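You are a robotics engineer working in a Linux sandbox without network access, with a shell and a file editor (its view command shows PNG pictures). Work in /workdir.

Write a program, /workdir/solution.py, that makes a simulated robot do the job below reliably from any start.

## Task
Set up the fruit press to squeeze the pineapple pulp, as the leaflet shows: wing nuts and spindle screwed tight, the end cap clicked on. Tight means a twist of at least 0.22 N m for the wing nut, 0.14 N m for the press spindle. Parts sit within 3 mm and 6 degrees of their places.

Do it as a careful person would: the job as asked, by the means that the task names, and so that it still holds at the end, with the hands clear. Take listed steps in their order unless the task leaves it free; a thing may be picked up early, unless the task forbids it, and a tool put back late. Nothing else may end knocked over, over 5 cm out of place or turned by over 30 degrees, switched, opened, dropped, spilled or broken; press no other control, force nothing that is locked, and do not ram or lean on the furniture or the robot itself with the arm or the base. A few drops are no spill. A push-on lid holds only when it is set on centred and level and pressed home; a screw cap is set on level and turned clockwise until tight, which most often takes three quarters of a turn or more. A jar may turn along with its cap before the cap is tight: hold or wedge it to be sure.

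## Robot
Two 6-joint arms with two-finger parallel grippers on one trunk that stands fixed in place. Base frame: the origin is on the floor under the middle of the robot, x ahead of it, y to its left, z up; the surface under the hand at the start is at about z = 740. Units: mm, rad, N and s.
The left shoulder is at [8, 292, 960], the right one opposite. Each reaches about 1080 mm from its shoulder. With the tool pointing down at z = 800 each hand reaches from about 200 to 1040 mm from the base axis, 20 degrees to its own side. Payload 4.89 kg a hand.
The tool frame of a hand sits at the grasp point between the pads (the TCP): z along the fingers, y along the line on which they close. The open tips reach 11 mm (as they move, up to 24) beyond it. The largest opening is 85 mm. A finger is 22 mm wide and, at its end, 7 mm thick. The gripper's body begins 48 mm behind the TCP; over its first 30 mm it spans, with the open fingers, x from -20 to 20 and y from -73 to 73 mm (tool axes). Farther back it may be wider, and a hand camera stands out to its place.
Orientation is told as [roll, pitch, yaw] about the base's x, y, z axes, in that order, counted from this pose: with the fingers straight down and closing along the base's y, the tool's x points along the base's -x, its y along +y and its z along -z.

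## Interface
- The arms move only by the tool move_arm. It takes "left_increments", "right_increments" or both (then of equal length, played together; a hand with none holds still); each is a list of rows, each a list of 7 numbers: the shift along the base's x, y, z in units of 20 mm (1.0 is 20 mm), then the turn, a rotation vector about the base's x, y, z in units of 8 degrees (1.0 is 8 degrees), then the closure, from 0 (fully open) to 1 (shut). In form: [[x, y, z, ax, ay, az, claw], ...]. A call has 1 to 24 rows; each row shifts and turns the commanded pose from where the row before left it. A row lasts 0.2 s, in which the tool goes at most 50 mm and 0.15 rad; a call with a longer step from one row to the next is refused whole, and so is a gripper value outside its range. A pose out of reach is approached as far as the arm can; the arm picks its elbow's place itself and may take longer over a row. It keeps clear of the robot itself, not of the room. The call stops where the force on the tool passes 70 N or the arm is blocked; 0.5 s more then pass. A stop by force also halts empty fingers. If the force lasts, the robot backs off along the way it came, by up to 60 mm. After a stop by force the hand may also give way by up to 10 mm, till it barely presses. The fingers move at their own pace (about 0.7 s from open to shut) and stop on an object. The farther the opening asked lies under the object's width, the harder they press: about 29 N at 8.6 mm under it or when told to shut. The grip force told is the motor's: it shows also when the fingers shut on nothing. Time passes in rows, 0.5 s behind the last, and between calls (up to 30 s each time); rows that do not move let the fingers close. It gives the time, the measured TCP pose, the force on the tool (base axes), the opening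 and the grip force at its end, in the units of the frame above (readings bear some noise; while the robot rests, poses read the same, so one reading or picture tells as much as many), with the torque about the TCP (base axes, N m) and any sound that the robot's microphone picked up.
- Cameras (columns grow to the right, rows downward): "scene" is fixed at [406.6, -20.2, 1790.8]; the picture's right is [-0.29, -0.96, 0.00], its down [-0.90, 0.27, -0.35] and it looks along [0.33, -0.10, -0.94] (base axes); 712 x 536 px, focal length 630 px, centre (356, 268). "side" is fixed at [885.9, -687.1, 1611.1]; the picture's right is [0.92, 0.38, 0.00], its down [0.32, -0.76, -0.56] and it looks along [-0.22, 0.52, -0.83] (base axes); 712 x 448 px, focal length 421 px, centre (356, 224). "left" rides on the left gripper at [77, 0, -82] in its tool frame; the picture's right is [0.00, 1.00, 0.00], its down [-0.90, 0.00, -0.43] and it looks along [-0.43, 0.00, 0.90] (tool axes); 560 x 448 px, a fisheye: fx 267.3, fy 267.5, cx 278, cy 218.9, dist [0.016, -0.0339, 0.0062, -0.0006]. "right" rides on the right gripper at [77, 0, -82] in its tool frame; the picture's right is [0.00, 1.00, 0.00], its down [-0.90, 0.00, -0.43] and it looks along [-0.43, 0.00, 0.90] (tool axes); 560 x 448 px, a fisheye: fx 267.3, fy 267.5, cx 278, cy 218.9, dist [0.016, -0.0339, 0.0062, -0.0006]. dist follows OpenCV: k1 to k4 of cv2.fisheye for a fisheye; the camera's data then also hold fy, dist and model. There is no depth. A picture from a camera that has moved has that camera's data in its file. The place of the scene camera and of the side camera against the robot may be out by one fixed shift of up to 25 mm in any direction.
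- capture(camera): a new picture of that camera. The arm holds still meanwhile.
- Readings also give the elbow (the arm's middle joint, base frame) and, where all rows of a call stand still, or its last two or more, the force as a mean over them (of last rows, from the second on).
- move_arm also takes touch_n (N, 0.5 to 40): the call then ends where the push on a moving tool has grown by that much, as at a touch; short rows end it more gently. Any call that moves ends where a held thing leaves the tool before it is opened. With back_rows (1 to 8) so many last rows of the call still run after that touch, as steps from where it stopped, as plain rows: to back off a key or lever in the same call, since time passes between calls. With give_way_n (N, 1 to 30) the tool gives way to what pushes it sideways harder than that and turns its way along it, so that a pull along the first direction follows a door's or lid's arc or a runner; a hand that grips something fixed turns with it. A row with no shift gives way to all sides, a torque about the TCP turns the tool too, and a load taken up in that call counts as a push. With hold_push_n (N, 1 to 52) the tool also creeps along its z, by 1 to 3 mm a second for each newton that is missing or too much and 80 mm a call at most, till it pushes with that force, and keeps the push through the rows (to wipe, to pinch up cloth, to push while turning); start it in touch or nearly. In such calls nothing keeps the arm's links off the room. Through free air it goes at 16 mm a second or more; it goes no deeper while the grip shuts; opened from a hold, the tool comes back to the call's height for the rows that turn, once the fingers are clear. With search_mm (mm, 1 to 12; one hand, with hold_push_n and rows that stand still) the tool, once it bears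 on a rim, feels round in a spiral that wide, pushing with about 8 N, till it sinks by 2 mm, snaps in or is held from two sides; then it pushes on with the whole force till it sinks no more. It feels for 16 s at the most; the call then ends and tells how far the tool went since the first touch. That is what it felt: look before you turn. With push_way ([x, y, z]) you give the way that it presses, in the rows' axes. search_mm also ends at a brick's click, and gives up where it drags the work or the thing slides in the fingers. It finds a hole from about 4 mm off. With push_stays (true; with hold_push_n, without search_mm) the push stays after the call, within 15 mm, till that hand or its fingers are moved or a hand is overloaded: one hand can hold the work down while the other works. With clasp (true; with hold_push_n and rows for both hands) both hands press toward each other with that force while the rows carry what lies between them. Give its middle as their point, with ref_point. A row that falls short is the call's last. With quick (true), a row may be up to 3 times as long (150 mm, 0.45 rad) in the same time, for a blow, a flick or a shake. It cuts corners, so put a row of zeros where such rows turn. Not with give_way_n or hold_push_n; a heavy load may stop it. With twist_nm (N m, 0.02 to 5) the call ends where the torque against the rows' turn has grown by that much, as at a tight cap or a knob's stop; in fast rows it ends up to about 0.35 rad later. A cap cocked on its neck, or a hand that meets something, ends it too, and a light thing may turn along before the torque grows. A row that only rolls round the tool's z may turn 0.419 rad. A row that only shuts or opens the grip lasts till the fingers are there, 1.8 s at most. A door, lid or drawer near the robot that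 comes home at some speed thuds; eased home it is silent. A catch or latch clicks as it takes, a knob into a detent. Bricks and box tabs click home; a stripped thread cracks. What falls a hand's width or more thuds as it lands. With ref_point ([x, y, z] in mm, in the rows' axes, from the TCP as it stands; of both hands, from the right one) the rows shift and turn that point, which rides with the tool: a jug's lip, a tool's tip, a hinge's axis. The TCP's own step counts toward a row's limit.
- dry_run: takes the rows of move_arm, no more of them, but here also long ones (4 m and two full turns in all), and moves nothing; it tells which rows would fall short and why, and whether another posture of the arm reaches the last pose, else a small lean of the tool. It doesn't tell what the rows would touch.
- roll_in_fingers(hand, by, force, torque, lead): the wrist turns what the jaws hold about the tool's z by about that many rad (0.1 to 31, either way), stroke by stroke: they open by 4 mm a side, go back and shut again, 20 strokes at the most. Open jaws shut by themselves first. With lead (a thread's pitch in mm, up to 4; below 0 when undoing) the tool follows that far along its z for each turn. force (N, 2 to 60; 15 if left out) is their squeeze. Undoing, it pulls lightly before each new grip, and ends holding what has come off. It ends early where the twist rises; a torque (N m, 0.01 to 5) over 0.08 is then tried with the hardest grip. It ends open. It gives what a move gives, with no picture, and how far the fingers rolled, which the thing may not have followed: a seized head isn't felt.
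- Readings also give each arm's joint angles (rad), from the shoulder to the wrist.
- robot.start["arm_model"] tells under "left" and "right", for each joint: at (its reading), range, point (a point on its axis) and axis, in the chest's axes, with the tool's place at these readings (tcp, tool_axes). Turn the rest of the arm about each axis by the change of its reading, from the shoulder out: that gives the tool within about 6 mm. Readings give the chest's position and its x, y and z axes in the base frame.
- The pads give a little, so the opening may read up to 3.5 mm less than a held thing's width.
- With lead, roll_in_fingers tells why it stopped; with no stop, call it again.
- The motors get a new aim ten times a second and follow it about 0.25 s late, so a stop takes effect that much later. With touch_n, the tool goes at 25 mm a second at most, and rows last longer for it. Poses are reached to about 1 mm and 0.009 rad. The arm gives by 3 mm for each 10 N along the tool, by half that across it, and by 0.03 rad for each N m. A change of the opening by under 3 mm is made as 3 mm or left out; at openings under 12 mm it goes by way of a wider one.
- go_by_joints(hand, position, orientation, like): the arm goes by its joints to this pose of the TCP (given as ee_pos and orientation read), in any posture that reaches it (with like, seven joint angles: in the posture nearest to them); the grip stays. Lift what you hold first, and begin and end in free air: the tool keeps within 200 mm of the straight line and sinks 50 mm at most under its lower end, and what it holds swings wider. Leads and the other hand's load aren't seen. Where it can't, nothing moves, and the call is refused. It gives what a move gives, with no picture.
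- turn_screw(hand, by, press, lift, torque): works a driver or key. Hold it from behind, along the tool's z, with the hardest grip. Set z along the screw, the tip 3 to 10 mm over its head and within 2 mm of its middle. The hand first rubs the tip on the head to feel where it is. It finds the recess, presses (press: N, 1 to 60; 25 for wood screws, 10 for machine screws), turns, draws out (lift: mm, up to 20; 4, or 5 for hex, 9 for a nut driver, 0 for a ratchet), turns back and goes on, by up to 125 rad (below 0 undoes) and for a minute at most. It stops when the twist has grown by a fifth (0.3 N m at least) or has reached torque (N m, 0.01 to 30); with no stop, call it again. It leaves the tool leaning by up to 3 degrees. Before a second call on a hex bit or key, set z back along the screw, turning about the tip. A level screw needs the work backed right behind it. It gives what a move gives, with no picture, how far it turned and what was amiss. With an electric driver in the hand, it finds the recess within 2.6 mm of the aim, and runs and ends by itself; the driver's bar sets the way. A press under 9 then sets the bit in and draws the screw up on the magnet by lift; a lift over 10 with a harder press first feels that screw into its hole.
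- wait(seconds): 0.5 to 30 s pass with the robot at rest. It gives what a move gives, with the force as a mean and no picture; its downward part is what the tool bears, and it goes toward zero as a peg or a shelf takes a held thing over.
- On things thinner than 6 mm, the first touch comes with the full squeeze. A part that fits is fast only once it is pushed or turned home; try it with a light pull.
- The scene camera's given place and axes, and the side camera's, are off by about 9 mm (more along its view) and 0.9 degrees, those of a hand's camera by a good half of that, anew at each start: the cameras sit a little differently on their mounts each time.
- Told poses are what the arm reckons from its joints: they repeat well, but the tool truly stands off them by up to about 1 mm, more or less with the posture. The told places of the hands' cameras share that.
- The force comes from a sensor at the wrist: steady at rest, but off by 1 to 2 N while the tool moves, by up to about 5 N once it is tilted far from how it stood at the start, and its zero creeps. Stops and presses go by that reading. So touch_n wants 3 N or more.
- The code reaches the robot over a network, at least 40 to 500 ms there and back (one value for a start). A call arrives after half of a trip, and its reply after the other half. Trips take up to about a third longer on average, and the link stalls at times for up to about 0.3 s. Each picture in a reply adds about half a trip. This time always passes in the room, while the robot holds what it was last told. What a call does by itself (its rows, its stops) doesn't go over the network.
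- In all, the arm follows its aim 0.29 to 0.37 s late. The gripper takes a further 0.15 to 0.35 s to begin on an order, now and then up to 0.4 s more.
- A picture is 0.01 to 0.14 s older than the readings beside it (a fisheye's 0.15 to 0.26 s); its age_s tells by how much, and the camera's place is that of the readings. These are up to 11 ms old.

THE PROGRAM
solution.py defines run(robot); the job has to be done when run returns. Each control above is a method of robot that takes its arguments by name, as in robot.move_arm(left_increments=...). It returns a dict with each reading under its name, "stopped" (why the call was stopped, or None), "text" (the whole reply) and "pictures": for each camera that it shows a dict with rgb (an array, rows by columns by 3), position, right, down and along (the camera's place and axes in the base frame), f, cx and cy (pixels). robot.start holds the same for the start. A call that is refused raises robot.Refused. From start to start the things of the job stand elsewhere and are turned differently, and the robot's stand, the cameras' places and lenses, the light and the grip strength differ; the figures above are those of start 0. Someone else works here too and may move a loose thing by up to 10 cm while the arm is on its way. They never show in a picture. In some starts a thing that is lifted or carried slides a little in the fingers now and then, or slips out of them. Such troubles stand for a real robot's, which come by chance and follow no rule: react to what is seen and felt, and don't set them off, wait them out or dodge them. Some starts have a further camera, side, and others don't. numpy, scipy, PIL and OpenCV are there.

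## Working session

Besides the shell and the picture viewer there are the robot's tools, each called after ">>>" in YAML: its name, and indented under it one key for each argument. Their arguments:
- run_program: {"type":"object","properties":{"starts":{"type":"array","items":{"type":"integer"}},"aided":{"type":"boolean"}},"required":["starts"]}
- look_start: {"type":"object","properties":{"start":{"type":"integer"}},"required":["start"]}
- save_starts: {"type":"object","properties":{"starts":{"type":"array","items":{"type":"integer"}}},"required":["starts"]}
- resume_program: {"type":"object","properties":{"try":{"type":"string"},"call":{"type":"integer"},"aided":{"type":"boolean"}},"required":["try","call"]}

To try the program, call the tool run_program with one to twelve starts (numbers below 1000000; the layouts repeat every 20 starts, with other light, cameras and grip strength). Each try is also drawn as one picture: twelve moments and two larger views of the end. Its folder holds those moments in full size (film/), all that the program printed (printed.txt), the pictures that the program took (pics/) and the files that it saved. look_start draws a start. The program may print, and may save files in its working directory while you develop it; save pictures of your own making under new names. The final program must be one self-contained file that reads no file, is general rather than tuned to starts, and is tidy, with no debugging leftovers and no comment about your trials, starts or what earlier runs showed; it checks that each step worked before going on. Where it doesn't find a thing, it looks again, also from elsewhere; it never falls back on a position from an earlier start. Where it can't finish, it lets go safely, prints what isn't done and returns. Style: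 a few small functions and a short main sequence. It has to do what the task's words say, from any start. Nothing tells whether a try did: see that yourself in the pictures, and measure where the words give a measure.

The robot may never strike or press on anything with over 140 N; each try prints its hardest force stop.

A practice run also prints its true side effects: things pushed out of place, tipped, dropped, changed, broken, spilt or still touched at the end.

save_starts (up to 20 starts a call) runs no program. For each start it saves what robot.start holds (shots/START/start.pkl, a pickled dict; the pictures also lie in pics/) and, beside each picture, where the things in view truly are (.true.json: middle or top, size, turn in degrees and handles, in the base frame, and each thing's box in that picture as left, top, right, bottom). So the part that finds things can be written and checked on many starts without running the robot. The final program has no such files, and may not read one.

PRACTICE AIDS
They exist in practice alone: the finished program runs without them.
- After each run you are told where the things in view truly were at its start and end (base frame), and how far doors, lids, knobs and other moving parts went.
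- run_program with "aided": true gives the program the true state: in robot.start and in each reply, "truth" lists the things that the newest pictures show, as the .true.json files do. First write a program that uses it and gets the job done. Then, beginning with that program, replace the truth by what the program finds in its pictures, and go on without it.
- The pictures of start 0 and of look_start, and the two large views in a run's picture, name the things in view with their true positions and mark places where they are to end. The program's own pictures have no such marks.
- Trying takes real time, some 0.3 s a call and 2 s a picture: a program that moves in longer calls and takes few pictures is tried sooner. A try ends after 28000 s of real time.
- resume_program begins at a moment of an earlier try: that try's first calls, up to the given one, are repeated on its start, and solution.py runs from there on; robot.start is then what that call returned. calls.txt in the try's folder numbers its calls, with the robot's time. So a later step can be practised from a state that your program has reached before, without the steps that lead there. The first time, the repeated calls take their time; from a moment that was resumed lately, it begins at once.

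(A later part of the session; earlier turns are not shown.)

```bash
cd /workdir && ls && ls src dev runs && wc -l src/* && cat build.sh
```

```text
build.sh
dev
log.txt
pics
runs
shots
solution.py
src
start0
dev:
c1.py
c2.py
c3.py
cam0.py
data.py
e1.py
e2.py
e3.py
e4.py
e5.py
e6.py
e7.py
fit0.py
fix0.pkl
g1.py
g2.py
h1.py
layouts.py
lib0.py
lib1.py
mont.py
mounts.pkl
mounts_best.pkl
p1.py
sol.py
t1.py
v1.py
v2.py
v3.py
v4.py
v5.pkl
v5.py
x_collect.py
x_log.py
x_truth.py

runs:
002_start0
003_start0
004_start0
005_start0
006_start0
007_start0
008_start0
009_start0
009_start1
009_start2
009_start3
010_start0
010_start1
010_start2
010_start3
010_start4
010_start5
010_start6
010_start7
011_start10
011_start11
011_start12
011_start13
011_start14
011_start15
011_start16
011_start17
011_start18
011_start19
011_start8
011_start9

src:
a_head.py
b_parts.py
c_vision.py
d_hand.py
e_plan.py
f_bench.py
g_steps.py
   59 src/a_head.py
  130 src/b_parts.py
  177 src/c_vision.py
  114 src/d_hand.py
   92 src/e_plan.py
  118 src/f_bench.py
  171 src/g_steps.py
  861 total
#!/bin/sh
cd /workdir; cat src/[a-z]_*.py "$@" > solution.py
```

```bash
cd /workdir && cat src/a_head.py src/b_parts.py
```

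```text
"""Sets up the fruit press in the order of its leaflet.

A pose is [x, y, z, roll, pitch, yaw] in mm and degrees, in the base frame. A part's own frame
stands at the middle of its foot. A hand's own frame stands at the TCP, with z up the wrist, y along
the closing line and x pointing away from the hand camera.
"""
from dataclasses import dataclass, field

import cv2
import numpy as np
from scipy.optimize import least_squares
from scipy.spatial.transform import Rotation

TABLE = 740.0


class Trouble(Exception):
    """A step did not work out."""


# ---------------------------------------------------------------- poses

def pose(x=0.0, y=0.0, z=0.0, roll=0.0, pitch=0.0, yaw=0.0):
    return np.array([x, y, z, roll, pitch, yaw], float)


def axes(q):
    (cr, cp, cy), (sr, sp, sy) = np.cos(np.radians(q[3:])), np.sin(np.radians(q[3:]))
    return np.array([[cy * cp, cy * sp * sr - sy * cr, cy * sp * cr + sy * sr],
                     [sy * cp, sy * sp * sr + cy * cr, sy * sp * cr - cy * sr],
                     [-sp, cp * sr, cp * cr]])


def angles(m):
    return np.degrees([np.arctan2(m[2, 1], m[2, 2]), -np.arcsin(m[2, 0]), np.arctan2(m[1, 0], m[0, 0])])


def carried(q, points):
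    """Points given in the frame q, in the base frame."""
    return np.asarray(points, float) @ axes(q).T + q[:3]


def compose(a, b):
    return np.r_[carried(a, b[:3]), angles(axes(a) @ axes(b))]


def inverse(q):
    return np.r_[-q[:3] @ axes(q), angles(axes(q).T)]


def wrap(angle, period=360.0):
    return (angle + period / 2) % period - period / 2


def apart(a, b):
    """Level distance between two poses."""
    return np.hypot(*(a[:2] - b[:2]))


# ---------------------------------------------------------------- the parts

NEAR, FAR = 1, -1


def ring(radius, z, x=0.0, y=0.0, thick=0.0, half=0, arc=(0, 360)):
    """Edge samples: place, direction, radius of the rounding, and whether only one half is seen."""
    count = int(np.clip(radius * 3, 16, 90) * (arc[1] - arc[0]) / 360)
    a = np.radians(arc[0] + (np.arange(count) + 0.5) / count * (arc[1] - arc[0]))
    cos, sin, one = np.cos(a), np.sin(a), np.ones(count)
    return np.c_[x + radius * cos, y + radius * sin, z * one, -sin, cos, 0 * one, thick * one, half * one]


def line(a, b, thick=0.0):
    a, way = np.array(a, float), np.subtract(b, a)
    count = int(np.clip(np.linalg.norm(way) / 2, 5, 40))
    share = (np.arange(count)[:, None] + 0.5) / count
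    return np.c_[a + way * share, np.tile([*way / np.linalg.norm(way), thick, 0], (count, 1))]


def rod(radius, low, high, x=0.0, y=0.0):
    return np.vstack([line((x, y, low), (x, y, high), side * radius) for side in (-1, 1)])


def path(z, *corners):
    return np.vstack([line((*a, z), (*b, z)) for a, b in zip(corners, corners[1:])])


def oblong(a, b, z):
    return path(z, (-a, -b), (a, -b), (a, b), (-a, b), (-a, -b))


def moved(edges, q):
    return np.c_[carried(q, edges[:, :3]), edges[:, 3:6] @ axes(q).T, edges[:, 6:]]


@dataclass
class Grip:
    """Where the fingers take a part, in its own frame."""
    width: float                # of the part between the pads
    gap: float                  # opening on the way to it
    height: float               # at which the pads' middle line meets it
    floor: float                # lowest that a fingertip may go
    spots: tuple = tuple((0, 0, yaw) for yaw in range(0, 360, 15))
    squeeze: float = 12.0       # opening asked, under the width


@dataclass(eq=False)
class Part:
    name: str
    outline: list               # edges that are seen from above
    blocks: list                # x, y, half length, half width, corner radius, top
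    period: float = 0           # turn after which it looks the same; 0 if it is round
    grip: Grip = None
    holds: list = field(default_factory=list)       # parts that lie ready on it, with their poses

    @property
    def edges(self):
        return np.vstack(self.outline + [moved(part.edges, q) for part, q in self.holds])


def on_wall(radius, turns):
    return tuple((radius * np.sin(np.radians(t)), -radius * np.cos(np.radians(t)), t + flip)
                 for t in turns for flip in (0, 180))


ALONG = ((0, 0, 0), (0, 0, 180))
ACROSS = ((0, 0, 90), (0, 0, -90))
FRAME = Part("frame",
             [oblong(109.3, 69.2, 69), path(3, (-36.3, -90), (-36.3, -137.3), (36.3, -137.3), (36.3, -90)), ring(27, 9, y=-104),
              *[edge for x in (-90, 90) for edge in (rod(7.2, 80, 195, x), rod(4, 206, 232, x), ring(3, 236, x),
                                                     ring(7.5, 200, x), ring(11.2, 70.3, x))],
              *[ring(3.2, 76, x, y) for x in (-49.5, 49.5) for y in (-49.5, 49.5)]],
             [(0, 0, 111, 70, 0, 69), (90, 0, 0, 0, 8, 240), (-90, 0, 0, 0, 8, 240)], 360)
GLASS = Part("glass", [ring(27, 50), ring(24, 50), ring(20.5, 5.3)], [(0, 0, 0, 0, 27, 50)], 0, Grip(54, 78, 42, 24))
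PAN = Part("pan",
           [ring(65, 26, arc=(-78, 258)), ring(62, 26, arc=(-78, 258)),
            *[line((x, -68, 17.5), (x, -95, 17.5)) for x in (-13.4, -10.7, 10.7, 13.4)]],
           [(0, 0, 0, 0, 65, 26), (0, -80, 12, 17, 0, 18)], 360,
           Grip(3, 15, 18, 10, on_wall(63.5, (180, 158, -158, 28, -28))))
PULP = Part("pulp", [ring(23.7, 30.4, thick=4, half=FAR), ring(24.1, 7.4, thick=4, half=NEAR)],
            [(0, 0, 0, 0, 29, 36)], 0, Grip(58, 76, 20, 9, squeeze=4))
SLEEVE = Part("sleeve", [ring(40, 70), ring(36.9, 70), rod(40.3, 5, 65)], [(0, 0, 0, 0, 40, 70)], 0, Grip(80, 85, 59, 46))
PISTON = Part("piston", [ring(35.3, 7.5), ring(12.5, 45.3), rod(13, 12, 42)],
              [(0, 0, 0, 0, 36, 8), (0, 0, 0, 0, 13, 46)], 0, Grip(26, 44, 37, 26))
BAR = Part("crossbar", [oblong(107.8, 15.7, 17.6), ring(14, 24), ring(6.5, 24), ring(4.8, 17.6, -90), ring(4.8, 17.6, 90)],
           [(0, 0, 108, 16, 0, 18), (0, 0, 0, 0, 14, 24)], 180, Grip(32, 48, 10, 2.5, ALONG))
WASHER = Part("washer", [ring(12, 4.2), ring(4.3, 4.2)], [(0, 0, 0, 0, 12, 4)], 0, Grip(24, 38, 2, -1.5))
NUT = Part("wing nut",
           [ring(9, 11), ring(4, 11), *[line((x * 12, y, 19), (x * 20, y, 19)) for x in (-1, 1) for y in (-2, 2)]],
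           [(0, 0, 17, 0, 4, 21), (0, 0, 0, 0, 9, 11)], 180, Grip(18, 34, 7, 2.5, ALONG))
SPINDLE = Part("spindle", [ring(14.7, 84.2), rod(15, 66, 84), rod(5.9, 88, 100), rod(3.9, 103, 110), ring(3, 112)],
               [(0, 0, 0, 0, 6, 112), (0, 0, 0, 0, 15, 85)], 0, Grip(30, 48, 76, 66))
WHEEL = Part("wheel", [ring(41.2, 6.6, thick=5.2), ring(41.2, 6.6, thick=-5.2), ring(13, 16.4), ring(6.3, 16.4)],
             [(0, 0, 0, 0, 47, 16)], 0, Grip(26, 40, 13, 9))
CAP = Part("cap", [ring(6, 19), rod(10.3, 1, 12), ring(10.3, 14.7, half=FAR), ring(10.3, 0, half=NEAR)],
           [(0, 0, 0, 0, 11, 19)], 0, Grip(21, 36, 11, 4))

SAUCER = Part("saucer", [ring(55, 15)], [(0, 0, 0, 0, 55, 16)], 0, holds=[(PULP, pose(z=5))])
BLOCK = Part("block", [oblong(30, 30, 45)], [(0, 0, 30, 30, 0, 45)], 90, holds=[(SPINDLE, pose(z=5))])
BOARD = Part("board", [oblong(125, 35, 8)], [(0, 0, 125, 35, 0, 8)], 360,
             holds=[(WASHER, pose(-100, 0, 16)), (WASHER, pose(-50, 0, 16)), (NUT, pose(5, 0, 8, yaw=90)),
                    (NUT, pose(55, 0, 8, yaw=90)), (CAP, pose(102, 0, 8))])


@dataclass
class Step:
    part: Part
    support: Part
    seat: np.ndarray            # the part's pose in the support's frame
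    lead: float                 # how far the part slides down before it sits
    play: float = 2.5           # how far it may end from its seat
    thread: float = 0.0         # the last stretch of the lead, which it is screwed down
    pitch: float = 0.0
    torque: float = 0.0


STEPS = [Step(GLASS, FRAME, pose(0, -104, 6), 4),
         Step(PAN, FRAME, pose(z=70), 8),
         Step(PULP, PAN, pose(z=3), 4),
         Step(SLEEVE, PAN, pose(z=3), 38),
         Step(PISTON, SLEEVE, pose(z=36), 34),
         Step(BAR, FRAME, pose(z=200), 36),
         *[Step(WASHER, FRAME, pose(x, 0, 218), 18) for x in (-90, 90)],
         *[Step(NUT, FRAME, pose(x, 0, 222), 14, thread=9, pitch=1.25, torque=0.36) for x in (-90, 90)],
         Step(SPINDLE, BAR, pose(z=-42), 66, thread=10, pitch=1.75, torque=0.25),
         Step(WHEEL, SPINDLE, pose(z=84.5), 28),
         Step(CAP, SPINDLE, pose(z=101), 11)]
```

```bash
cd /workdir && cat src/c_vision.py src/d_hand.py
```

```text
# ---------------------------------------------------------------- seeing

def fingertip(opening):
    """How far the fingers reach beyond the TCP."""
    return np.sqrt(57.15 ** 2 - (opening / 2 - 5) ** 2) - 32.1


def corners(xs, ys, zs):
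    return np.array([(x, y, z) for x in xs for y in ys for z in zs], float)


class View:
    """A picture from a hand camera, with what the fingers hide masked out."""

    def __init__(self, picture, hand, q, opening):
        self.picture, self.hand, self.q = picture, hand, q
        self.rgb = picture["rgb"].astype(np.float32)
        self.told = Rotation.from_matrix(np.array([picture[way] for way in ("right", "down", "along")]).T).as_matrix()
        rows, columns = np.indices(self.rgb.shape[:2])
        self.free = (np.hypot(columns - picture["cx"], rows - picture["cy"]) < 272).astype(np.uint8)
        self.free[:3] = self.free[362:] = 0
        y, z = opening / 2, -fingertip(opening)
        for side in (-1, 1):
            self.hide(carried(q, corners((-12, 12), (side * (y - 1), side * (y + 14)), (z - 1, z + 40))))
            self.hide(carried(q, np.vstack([corners((-19, 19), (side * (y - 1), side * (y + 34)), (z + 38,)),
                                            corners((-21, 21), (side * 5, side * 76), (70,))])))

    def hide(self, points):
        cv2.fillConvexPoly(self.free, cv2.convexHull(np.round(self.project(points)).astype(np.int32)), 0)

    @property
    def eye(self):
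        return self.picture["position"] + self.told @ self.hand.mount[:3]

    def project(self, points):
        v = (points - self.eye) @ (self.told @ axes(self.hand.mount))
        off_axis = np.hypot(v[..., 0], v[..., 1]) + 1e-9
        angle = np.arctan2(off_axis, v[..., 2])
        bent = angle * np.polyval([*self.picture["dist"][::-1], 1], np.minimum(angle, 1.4) ** 2)
        focal = self.picture["f"], self.picture["fy"]
        return v[..., :2] * (bent / off_axis)[..., None] * focal + (self.picture["cx"], self.picture["cy"])

    def outline(self, edges):
        """Where the edges lie in space, with round things' outlines as this camera sees them."""
        aside = np.cross(edges[:, 3:6], self.eye - edges[:, :3])
        return edges[:, :3] + aside * (edges[:, 6] / (np.linalg.norm(aside, axis=1) + 1e-9))[:, None]

    def sample(self, image, pixels):
        return cv2.remap(image, pixels.astype(np.float32), None, cv2.INTER_LINEAR)


def grain(views, xs, ys, z):
    """Edge directions (doubled angles) on a level plane, as a mean over the views."""
    plane = np.dstack([*np.meshgrid(xs, ys), np.full((len(ys), len(xs)), z)])
    total, weights = 0, 0.3
    for view in views:
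        pixels = view.project(plane)
        flat = cv2.GaussianBlur(view.sample(view.rgb, pixels), (0, 0), 0.7)
        slope = (cv2.Sobel(flat, -1, 1, 0) + 1j * cv2.Sobel(flat, -1, 0, 1)) / 8
        doubled = (slope ** 2).sum(2)
        steep = (view.eye[2] - z) / np.linalg.norm(plane - view.eye, axis=2)
        weight = cv2.erode(view.sample(view.free, pixels), np.ones((3, 3))) * np.clip(4 * steep - 2, 0, 1)
        total, weights = total + weight * doubled / (abs(doubled) + 40), weights + weight
    return total / weights


def search(views, part, near, spread, cell, yaws, count=1):
    """The best places for the part's level edges within spread of the pose near, best first."""
    edges = part.edges[part.edges[:, 5] == 0]
    edges = np.c_[edges[:, :3] + edges[:, 6:7] * np.cross(edges[:, 3:6], (0, 0, 1)), edges[:, 3:]]
    size = np.linalg.norm(edges[:, :2], axis=1).max()
    xs, ys = (near[i] + cell * (np.arange(n) - n // 2)
              for i, n in enumerate(cv2.getOptimalDFTSize(int(2 * (s + size) / cell) + 4) for s in spread))
    fields = {z: np.fft.fft2(grain(views, xs, ys, near[2] + z)) for z in set(edges[:, 2])}
    best, best_yaw = np.full((len(ys), len(xs)), -1.0), np.zeros((len(ys), len(xs)))
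    for yaw in yaws:
        turned, spectrum = moved(edges, pose(yaw=yaw)), 0
        for z, field in fields.items():
            x, y, _, dx, dy = turned[edges[:, 2] == z, :5].T
            stencil = np.zeros(field.shape, np.complex64)
            np.add.at(stencil, (np.round(y / cell).astype(int), np.round(x / cell).astype(int)), -(dx + 1j * dy) ** 2)
            spectrum = spectrum + field * np.fft.fft2(stencil).conj()
        score = np.fft.ifft2(spectrum).real / len(edges)
        best_yaw[score > best] = yaw
        best = np.maximum(best, score)
    x, y = np.meshgrid(xs, ys)
    best[(abs(x - near[0]) > spread[0]) | (abs(y - near[1]) > spread[1])] = -1
    found = []
    for _ in range(count):
        at = np.unravel_index(best.argmax(), best.shape)
        found.append((best[at], pose(x[at], y[at], near[2], yaw=best_yaw[at])))
        best[np.hypot(x - x[at], y - y[at]) < max(size / 2, 10)] = -1
    return found


def trace(view, edges, width):
    """For each edge sample, the picture's edge within width pixels: place, normal, seen at all, found."""
    points = view.outline(edges)
    pixels = view.project(points)
    along = view.project(points + 0.1 * edges[:, 3:6]) - pixels
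    along /= np.linalg.norm(along, axis=1)[:, None] + 1e-9
    normal = np.c_[along[:, 1], -along[:, 0]]
    steps = np.arange(-width - 0.75, width + 0.76, 0.25)
    across = pixels[:, None] + normal[:, None] * steps[:, None]
    before, middle, after = (view.sample(view.rgb, across + k * along[:, None]) for k in (-1, 0, 1))
    profile = (before + middle + after) / 3
    slope = np.linalg.norm(profile[:, 4:] - profile[:, :-4], axis=2)
    lengthwise = np.linalg.norm(after - before, axis=2)[:, 3:-3] / 2
    left, here, right, steps = slope[:, :-2], slope[:, 1:-1], slope[:, 2:], steps[3:-3]
    peak = (here > left) & (here >= right) & (here > 5) & (here > 1.5 * lengthwise)
    merit = peak * np.sqrt(np.minimum(here, 50)) * np.exp(-0.5 * (steps / width) ** 2)
    at = np.arange(len(edges)), merit.argmax(1)
    shift = steps[at[1]] + 0.125 * (left[at] - right[at]) / np.minimum(left[at] - 2 * here[at] + right[at], -1e-6) * peak[at]
    facing = (np.cross(edges[:, 3:6], (0, 0, 1)) * (view.eye - points)).sum(1)
    seen = (view.sample(view.free, across).min(1) > 0) & (facing * edges[:, 7] >= 0)
    return pixels + normal * shift[:, None], normal, seen, seen & peak[at]


def misfits(views, edges, traces):
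    return np.concatenate([((view.project(view.outline(edges)) - pixels) * normal).sum(1)[found]
                           for view, (pixels, normal, _, found) in zip(views, traces)])


def refine(views, edges, q, leeway, widths=(4, 2.5, 1.5, 1.5)):
    """Fits the edges to the views, from the pose q. Gives the pose and the share of edges that agree.

    The leeway tells how far q may be off, along and about its own axes.
    """
    spans = np.diag(leeway)[np.flatnonzero(leeway)]
    x = np.zeros(len(spans))

    def placed(x):
        return moved(edges, compose(q, x @ spans))

    for width in widths:
        traces = [trace(view, placed(x), width) for view in views]
        fit = least_squares(lambda x: np.r_[misfits(views, placed(x), traces), 0.3 * x], x,
                            loss="cauchy", f_scale=width / 4, max_nfev=12)
        x = fit.x
    seen = sum(t[2].sum() for t in traces)
    return compose(q, x @ spans), (abs(fit.fun[:-len(x)]) < 0.8).sum() / max(seen, 0.3 * len(edges))


def locate(views, part, near, spread, turn=180, least=0.6, avoid=()):
    """The pose of an upright part within spread mm and turn degrees of near, or None."""
    size = np.linalg.norm(part.edges[:, :2], axis=1).max()
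    spread = np.broadcast_to(spread, 2)
    cell = float(np.clip(max(size / 80, spread.max() / 100), 1, 2))
    turn = min(turn, part.period / 2)
    yaws = near[5] + np.linspace(-turn, turn, 2 * int(np.radians(turn) * size / cell / 2 + 0.9) + 1)
    places = search(views, part, near, spread, cell, yaws, 1 if spread.max() < 20 else 4)
    fits = [(score, *refine(views, part.edges, q, (3, 3, 0, 0, 0, 3 * (part.period > 0)))) for score, q in places
            if all(apart(q, other) > 20 for other in avoid)]
    _, q, share = max(fits, key=lambda fit: fit[0] + fit[2], default=(0, None, 0))
    return q if share >= least else None


def calibrate(hand, views, frame):
    """Finds how the hand's camera sits on its mount from views of the frame. Gives the frame's pose."""
    edges, leeway = FRAME.edges, np.array([8, 8, 8, 1, 1, 1])
    guesses = [search([view], FRAME, frame, (20, 20), 2.5, frame[5] + np.arange(-3, 4, 1.5))[0][1] for view in views]
    guesses = [refine([view], edges, q, (5, 5, 5, 0, 0, 2))[0] for view, q in zip(views, guesses)]
    traces = [trace(view, moved(edges, q), 2) for view, q in zip(views, guesses)]

    def residuals(x):
        hand.mount = x[:6] * leeway
        return np.r_[misfits(views, moved(edges, frame + pose(x[6], x[7], yaw=x[8])), traces), 0.3 * x[:6]]

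    x = np.r_[hand.mount / leeway, 0, 0, 0]
    for width in (4, 2.5, 2, 1.5, 1.5):
        x = least_squares(residuals, x, loss="cauchy", f_scale=width / 4, max_nfev=15).x
        residuals(x)
        found = frame + pose(x[6], x[7], yaw=x[8])
        traces = [trace(view, moved(edges, found), min(width, 2.5)) for view in views]
    return found


# ---------------------------------------------------------------- arms

class Hand:
    def __init__(self, robot, name):
        self.robot, self.name = robot, name
        self.side = 1 if name == "left" else -1
        self.shoulder = np.array([60.0, 420.0 * self.side, 960.0])
        self.reply = robot.start
        self.asked = 85.0
        self.mount = pose()             # how the camera sits off its told place
        self.load = self.hold = None    # the thing in the fingers, and its pose in the hand's frame

    def read(self, what):
        return np.array(self.reply[f"{self.name}_{what}"], float)

    @property
    def pose(self):
        return self.unwound(np.r_[self.read("ee_pos"), np.degrees(self.read("orientation"))])

    def heading(self, point):
        """Direction of the arm's plane when its wrist is over the point."""
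        x, y = point[:2] - self.shoulder[:2]
        return np.degrees(np.arctan2(y, x) + self.side * np.arcsin(134 / max(np.hypot(x, y), 135)))

    def unwound(self, q):
        """The same pose, with the yaw inside the range of the last joint."""
        return np.r_[q[:5], self.heading(q) + wrap(q[5] - self.heading(q))]

    def joints(self, q):
        """Middle of the wrist and the forearm's end, for a hand at q."""
        up = axes(q)[:, 2]
        wrist = q[:3] + 242 * up
        turn = np.radians(self.heading(wrist))
        across = np.array([-np.sin(turn), np.cos(turn), 0])
        out = np.cross(across, up)
        return wrist, wrist - 100 * out / np.linalg.norm(out) + 134 * self.side * across

    def slack(self, q):
        """Reach that is left over at q."""
        return 816 - np.linalg.norm(self.joints(q)[1] - self.shoulder)

    def raised(self, q, z):
        """q at the height z, drawn towards the shoulder as far as the reach demands."""
        q = np.r_[q[:2], z, q[3:]]
        inward = (self.shoulder[:2] - q[:2]) / apart(self.shoulder, q)
        for _ in range(3):
            q[:2] += inward * max(0, 8 - self.slack(q))
        return q

    def play(self, poses, rest=0, **options):
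        """Runs the rows that lead along the poses. Tells why it stopped, if it did."""
        claw = float(np.clip(1 - self.asked / 85, 0, 1))
        rows = []
        for a, b in zip(poses, poses[1:]):
            turn = Rotation.from_matrix(axes(b) @ axes(a).T).as_rotvec(degrees=True)
            rows.append([*((b[:3] - a[:3]) / 20).tolist(), *(turn / 8).tolist(), claw])
        rows += [[0.0] * 6 + [claw]] * rest
        for i in range(0, len(rows), 24):
            self.reply = self.robot.move_arm(**{f"{self.name}_increments": rows[i:i + 24]}, **options)
            if self.reply["stopped"]:
                break
        return self.reply["stopped"]

    def move(self, *goals, step=40.0, turn=8.0, rest=1, **options):
        """Goes through the goals on straight lines, by at most step mm and turn degrees a row."""
        poses = [self.pose]
        for goal in goals:
            way = goal - poses[-1]
            rows = int(np.ceil(max(np.linalg.norm(way[:3]) / step, np.linalg.norm(way[3:]) / turn, 1)))
            poses += list(np.linspace(poses[-1], goal, rows + 1)[1:])
        return self.play(poses, rest, **options)

    def go(self, *goals, **options):
        """A move through free air, which has to arrive."""
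        stopped = self.move(*goals, **options)
        miss = self.pose - goals[-1]
        if stopped or np.linalg.norm(miss[:3]) > 4 or np.abs(wrap(miss[3:])).max() > 3:
            raise Trouble(f"the {self.name} hand did not arrive ({stopped or 'out of reach'})")

    def grip(self, opening):
        self.asked = opening
        self.play([], rest=1)
        return self.read("opening")

    def look(self):
        picture = self.robot.capture(camera=self.name)["pictures"][self.name]
        return View(picture, self, self.pose, self.read("opening"))

    def take(self, thing, hold):
        self.load, self.hold = thing, hold

    def check_load(self):
        if abs(self.read("opening") - self.load.part.grip.width) > min(3.5, self.load.part.grip.width - 1.2):
            name, self.load = self.load.part.name, None
            raise Trouble(f"the {name} has slipped out of the fingers")

    def release(self, opening):
        self.load.q, self.load = compose(self.pose, self.hold), None
        self.grip(opening)

    def back_off(self, rise):
        self.move(self.raised(self.pose, self.pose[2] + rise / 2), self.raised(self.pose, self.pose[2] + rise), step=15, rest=2)

    def way_up(self, q, height):
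        levels = np.linspace(q[2], max(height, q[2]), 5)
        return [q] + [self.raised(q, z) for z in levels[1:] if z > q[2] + 1]

    def travel(self, goal, height):
        """To the goal, by way of the height unless it lies nearly straight above or below."""
        way = self.way_up(self.pose, height)[1:] + self.way_up(goal, height)[::-1]
        near = apart(self.pose, goal) < 15 and abs(self.pose[3:] - goal[3:]).max() < 10
        self.go(*([goal] if near else way), rest=2)
```

```bash
cd /workdir && cat src/e_plan.py src/f_bench.py
```

```text
# ---------------------------------------------------------------- choosing a grasp

def hand_balls(opening):
    """Balls (x, y, z, radius) that cover the gripper and its camera."""
    y, z = opening / 2, -fingertip(opening)
    finger = [(4, y + 6, z + 7, 7), (-4, y + 6, z + 7, 7), (0, y + 6, z + 24, 11),
              (0, y + 20, z + 55, 15), (0, 54, 72, 18), (0, 15, 70, 22)]
    mirrored = [(bx, -by, bz, r) for bx, by, bz, r in finger]
    return np.array(finger + mirrored + [(40, 0, 98, 24), (0, 0, 128, 44), (-81, 0, 96, 23)])


def obstacles(things):
    """Upright blocks (x, y, cos, sin, half length, half width, radius, top) of (part, pose) pairs."""
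    return np.array([(*carried(q, (x, y, 0))[:2], *axes(q)[:2, 0], a, b, r, q[2] + top)
                     for part, q in things for x, y, a, b, r, top in part.blocks])


def beside(blocks, q):
    """The blocks that stand beside a part at q, and neither under it nor on its axis."""
    return blocks[(blocks[:, 7] > q[2] + 3) & (np.hypot(*(blocks[:, :2] - q[:2]).T) > 6)]


def gaps(hand, q, balls, blocks):
    """Free distance from each ball of the hand and the arm's end to the nearest block."""
    wrist, forearm = hand.joints(q)
    back = (hand.shoulder - forearm) / np.linalg.norm(hand.shoulder - forearm)
    arm = [wrist, (wrist + forearm) / 2, forearm, forearm + 100 * back, forearm + 200 * back]
    x, y, z = np.vstack([carried(q, balls[:, :3]), arm]).T[:, :, None]
    bx, by, cos, sin, a, b, r, top = blocks.T
    along, across = (x - bx) * cos + (y - by) * sin, (y - by) * cos - (x - bx) * sin
    level = np.hypot(np.maximum(abs(along) - a, 0), np.maximum(abs(across) - b, 0)) - r
    return np.hypot(np.maximum(level, 0), np.maximum(z - top, 0)).min(1, initial=999) - np.r_[balls[:, 3], [55] * len(arm)]


def awkwardness(hand, q, rise, balls, blocks):
    """Cost of coming straight down to q from rise above it."""
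    twist = abs(q[5] - hand.heading(q))
    cost = twist / 90 + 1000 * (twist > 160) + max(0, 22 - hand.slack(q + pose(z=rise))) ** 2 / 10
    if cost < 1000:
        for via in hand.way_up(q, 1040)[:4]:
            cost += (np.maximum(0, 14 - gaps(hand, via, balls, blocks)) ** 2).sum() / 40
    return cost


def grasp(grip, spot, lean):
    """The hand's pose in the part's frame."""
    sin, cos = np.sin(np.radians(lean)), np.cos(np.radians(lean))
    beyond = (grip.height - grip.floor - 11 * abs(sin)) / cos
    return compose(pose(spot[0], spot[1], grip.height, 0, -lean, spot[2]), pose(z=fingertip(grip.width) - beyond))


def stroke(step, lean):
    """How far one stroke turns a screwed part. A leaning hand keeps its reach only over a short one."""
    return 0 if not step.thread else 90 if lean else step.part.period or 300


def swung(q, centre, angle):
    """The pose q, turned about the upright line through centre."""
    return np.r_[carried(pose(*centre[:3], yaw=angle), q[:3] - centre[:3]), q[3:5], q[5] + angle]


def grasp_options(hand, lean, step, start, seat, blocks):
    """Yields the cost, the hand's pose on the part, and the part's final yaw for each way to do the step."""
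    part, balls = step.part, hand_balls(step.part.grip.gap)
    any_yaw = part.period == 0 or step.thread
    at_start, at_seat = beside(blocks, start), beside(blocks, seat)
    grasps = [grasp(part.grip, spot, lean) for spot in part.grip.spots]
    picks = sorted(((awkwardness(hand, hand.unwound(compose(start, g)), 45, balls, at_start), i)
                    for i, g in enumerate(grasps)))
    for cost, i in picks[:1 if any_yaw else None]:
        for yaw in seat[5] + np.arange(0, 360, 15 if any_yaw else part.period):
            q = hand.unwound(compose(np.r_[seat[:5], yaw], grasps[i]))
            costs = [awkwardness(hand, q, step.lead + 8, balls, at_seat)]
            if step.thread:
                costs += [awkwardness(hand, swung(q, seat, -stroke(step, lean) * share), 12, balls, at_seat)
                          for share in (0.5, 1)]
            yield cost + max(costs), grasps[i], yaw


def choose_grasp(hands, step, start, seat, blocks):
    """The hand, its pose on the part, and the part's final yaw. The hand leans only to gain reach or room."""
    best = (np.inf,)
    for lean in (0, 8, -8, 15, -15, 22, -22, 28, -28):
        toll = 4 + abs(lean) / 4 if lean else 0
        for hand in hands:
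            for cost, g, yaw in grasp_options(hand, lean, step, start, seat, blocks) if toll < best[0] else ():
                best = min(best, (cost + toll, hand, g, yaw), key=lambda option: option[0])
    if best[0] > 300:
        raise Trouble(f"no hand can bring the {step.part.name} to its place")
    return best[1:]


# ---------------------------------------------------------------- what lies where

@dataclass(eq=False)
class Thing:
    part: Part
    q: np.ndarray
    fitted: bool = False


class Bench:
    """The two hands, and the things as they were last seen."""

    def __init__(self, robot):
        self.robot = robot
        self.hands = [Hand(robot, "left"), Hand(robot, "right")]
        self.things = []

    def first(self, part, fitted):
        return next(thing for thing in self.things if thing.part is part and thing.fitted == fitted)

    def seat(self, step):
        return compose(self.first(step.support, True).q, step.seat)

    def blocks(self, but=None):
        return obstacles([(thing.part, thing.q) for thing in self.things if thing is not but])

    def headroom(self, hand):
        """Height at which the hand and its load pass over everything."""
        top = max([TABLE + 240] + [thing.q[2] + block[5] for thing in self.things for block in thing.part.blocks
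                                   if thing is not hand.load])
        return max(TABLE + 300, top + 12 + (28 if hand.load is None else max(28, -hand.hold[2])))

    def travel(self, hand, goal):
        """Takes the hand to the goal, with the other one out of the way."""
        for other in self.hands:
            if other is not hand:
                self.park(other)
        hand.travel(goal, self.headroom(hand))

    def park(self, hand):
        spot = pose(430, 480 * hand.side, TABLE + 340)
        if apart(hand.pose, spot) > 10:
            hand.travel(spot, self.headroom(hand))

    def look_from(self, hand, q):
        self.travel(hand, hand.raised(q, self.headroom(hand)))
        return hand.look()

    def look_around(self, hand, place, offset=25):
        """Views of a place from three sides."""
        turns = hand.heading(place) + np.array([-120, 0, 120])
        return [self.look_from(hand, compose(pose(*place[:2], yaw=turn), pose(x=offset))) for turn in turns]

    def scan(self, hand, yaw=0):
        """Views of the hand's half of the table."""
        return [self.look_from(hand, pose(x, y * hand.side, yaw=yaw * hand.side))
                for x, y in ((540, 400), (790, 400), (790, 120), (540, 120))]

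    def find_frame(self, hand):
        """Finds the frame and calibrates the hand's camera on it. Gives its pose and all views taken."""
        for yaw in (0, -70, 70):
            views = self.scan(hand, yaw)
            _, rough = search(views, FRAME, pose(700, 0, TABLE), (300, 330), 4, np.arange(0, 360, 3))[0]
            close = self.look_around(hand, rough)
            frame = calibrate(hand, close + [view for view in views if apart(view.q, rough) < 330], rough)
            if locate(close, FRAME, frame, 3, 1, least=0.5) is not None:
                return frame, views + close
        raise Trouble("the frame is not to be seen")

    def survey(self):
        (_, views), (frame, more) = (self.find_frame(hand) for hand in self.hands)
        self.things = [Thing(FRAME, frame, True)]
        missing, views = [GLASS, PAN, SAUCER, SLEEVE, PISTON, BAR, BOARD, BLOCK, WHEEL], views + more
        for yaw in (-70, 70, None):
            for part in list(missing):
                q = locate(views, part, pose(690, -50, TABLE), (350, 620), least=0.55)
                if q is not None:
                    missing.remove(part)
                    self.things += [Thing(part, q)] + [Thing(held, compose(q, at)) for held, at in part.holds]
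            if not missing or yaw is None:
                break
            views = [view for hand in self.hands for view in self.scan(hand, yaw)]
        if missing:
            raise Trouble("not to be seen: " + ", ".join(part.name for part in missing))

    def find_again(self, hand, thing):
        """Looks for a thing that is not where it was: near by at first, then all over the table."""
        others = [other.q for other in self.things if other is not thing and other.part.grip and not other.fitted]
        for wide in (False, True):
            views = [v for h in self.hands for v in self.scan(h, -70)] if wide else self.look_around(hand, thing.q)
            for z in dict.fromkeys([thing.q[2], TABLE]):
                near, spread = (pose(690, -50, z), (350, 620)) if wide else (pose(*thing.q[:2], z), 140)
                q = locate(views, thing.part, near, spread, avoid=others)
                if q is not None:
                    thing.q = q
                    return
        raise Trouble(f"the {thing.part.name} is not to be seen")

    def remeasure(self, view, support):
        """Updates the frame, what is fitted to it, and the support. Tells whether the frame was seen."""
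        frame = self.first(FRAME, True)
        q = locate([view], FRAME, frame.q, 8, 3, least=0.4)
        if q is None:
            q = locate([view], FRAME, frame.q, 130, 40, least=0.5)
        if q is None:
            return False
        shift = compose(q, inverse(frame.q))
        for thing in self.things:
            if thing.fitted:
                thing.q = compose(shift, thing.q)
        if support is not FRAME:
            thing = self.first(support, True)
            q, share = refine([view], support.edges, thing.q, (1, 1, 0, 0, 0, 0.5 * (support.period > 0)), (2, 1.5))
            if share > 0.5 and apart(q, thing.q) < 2:
                thing.q = q
        return True
```

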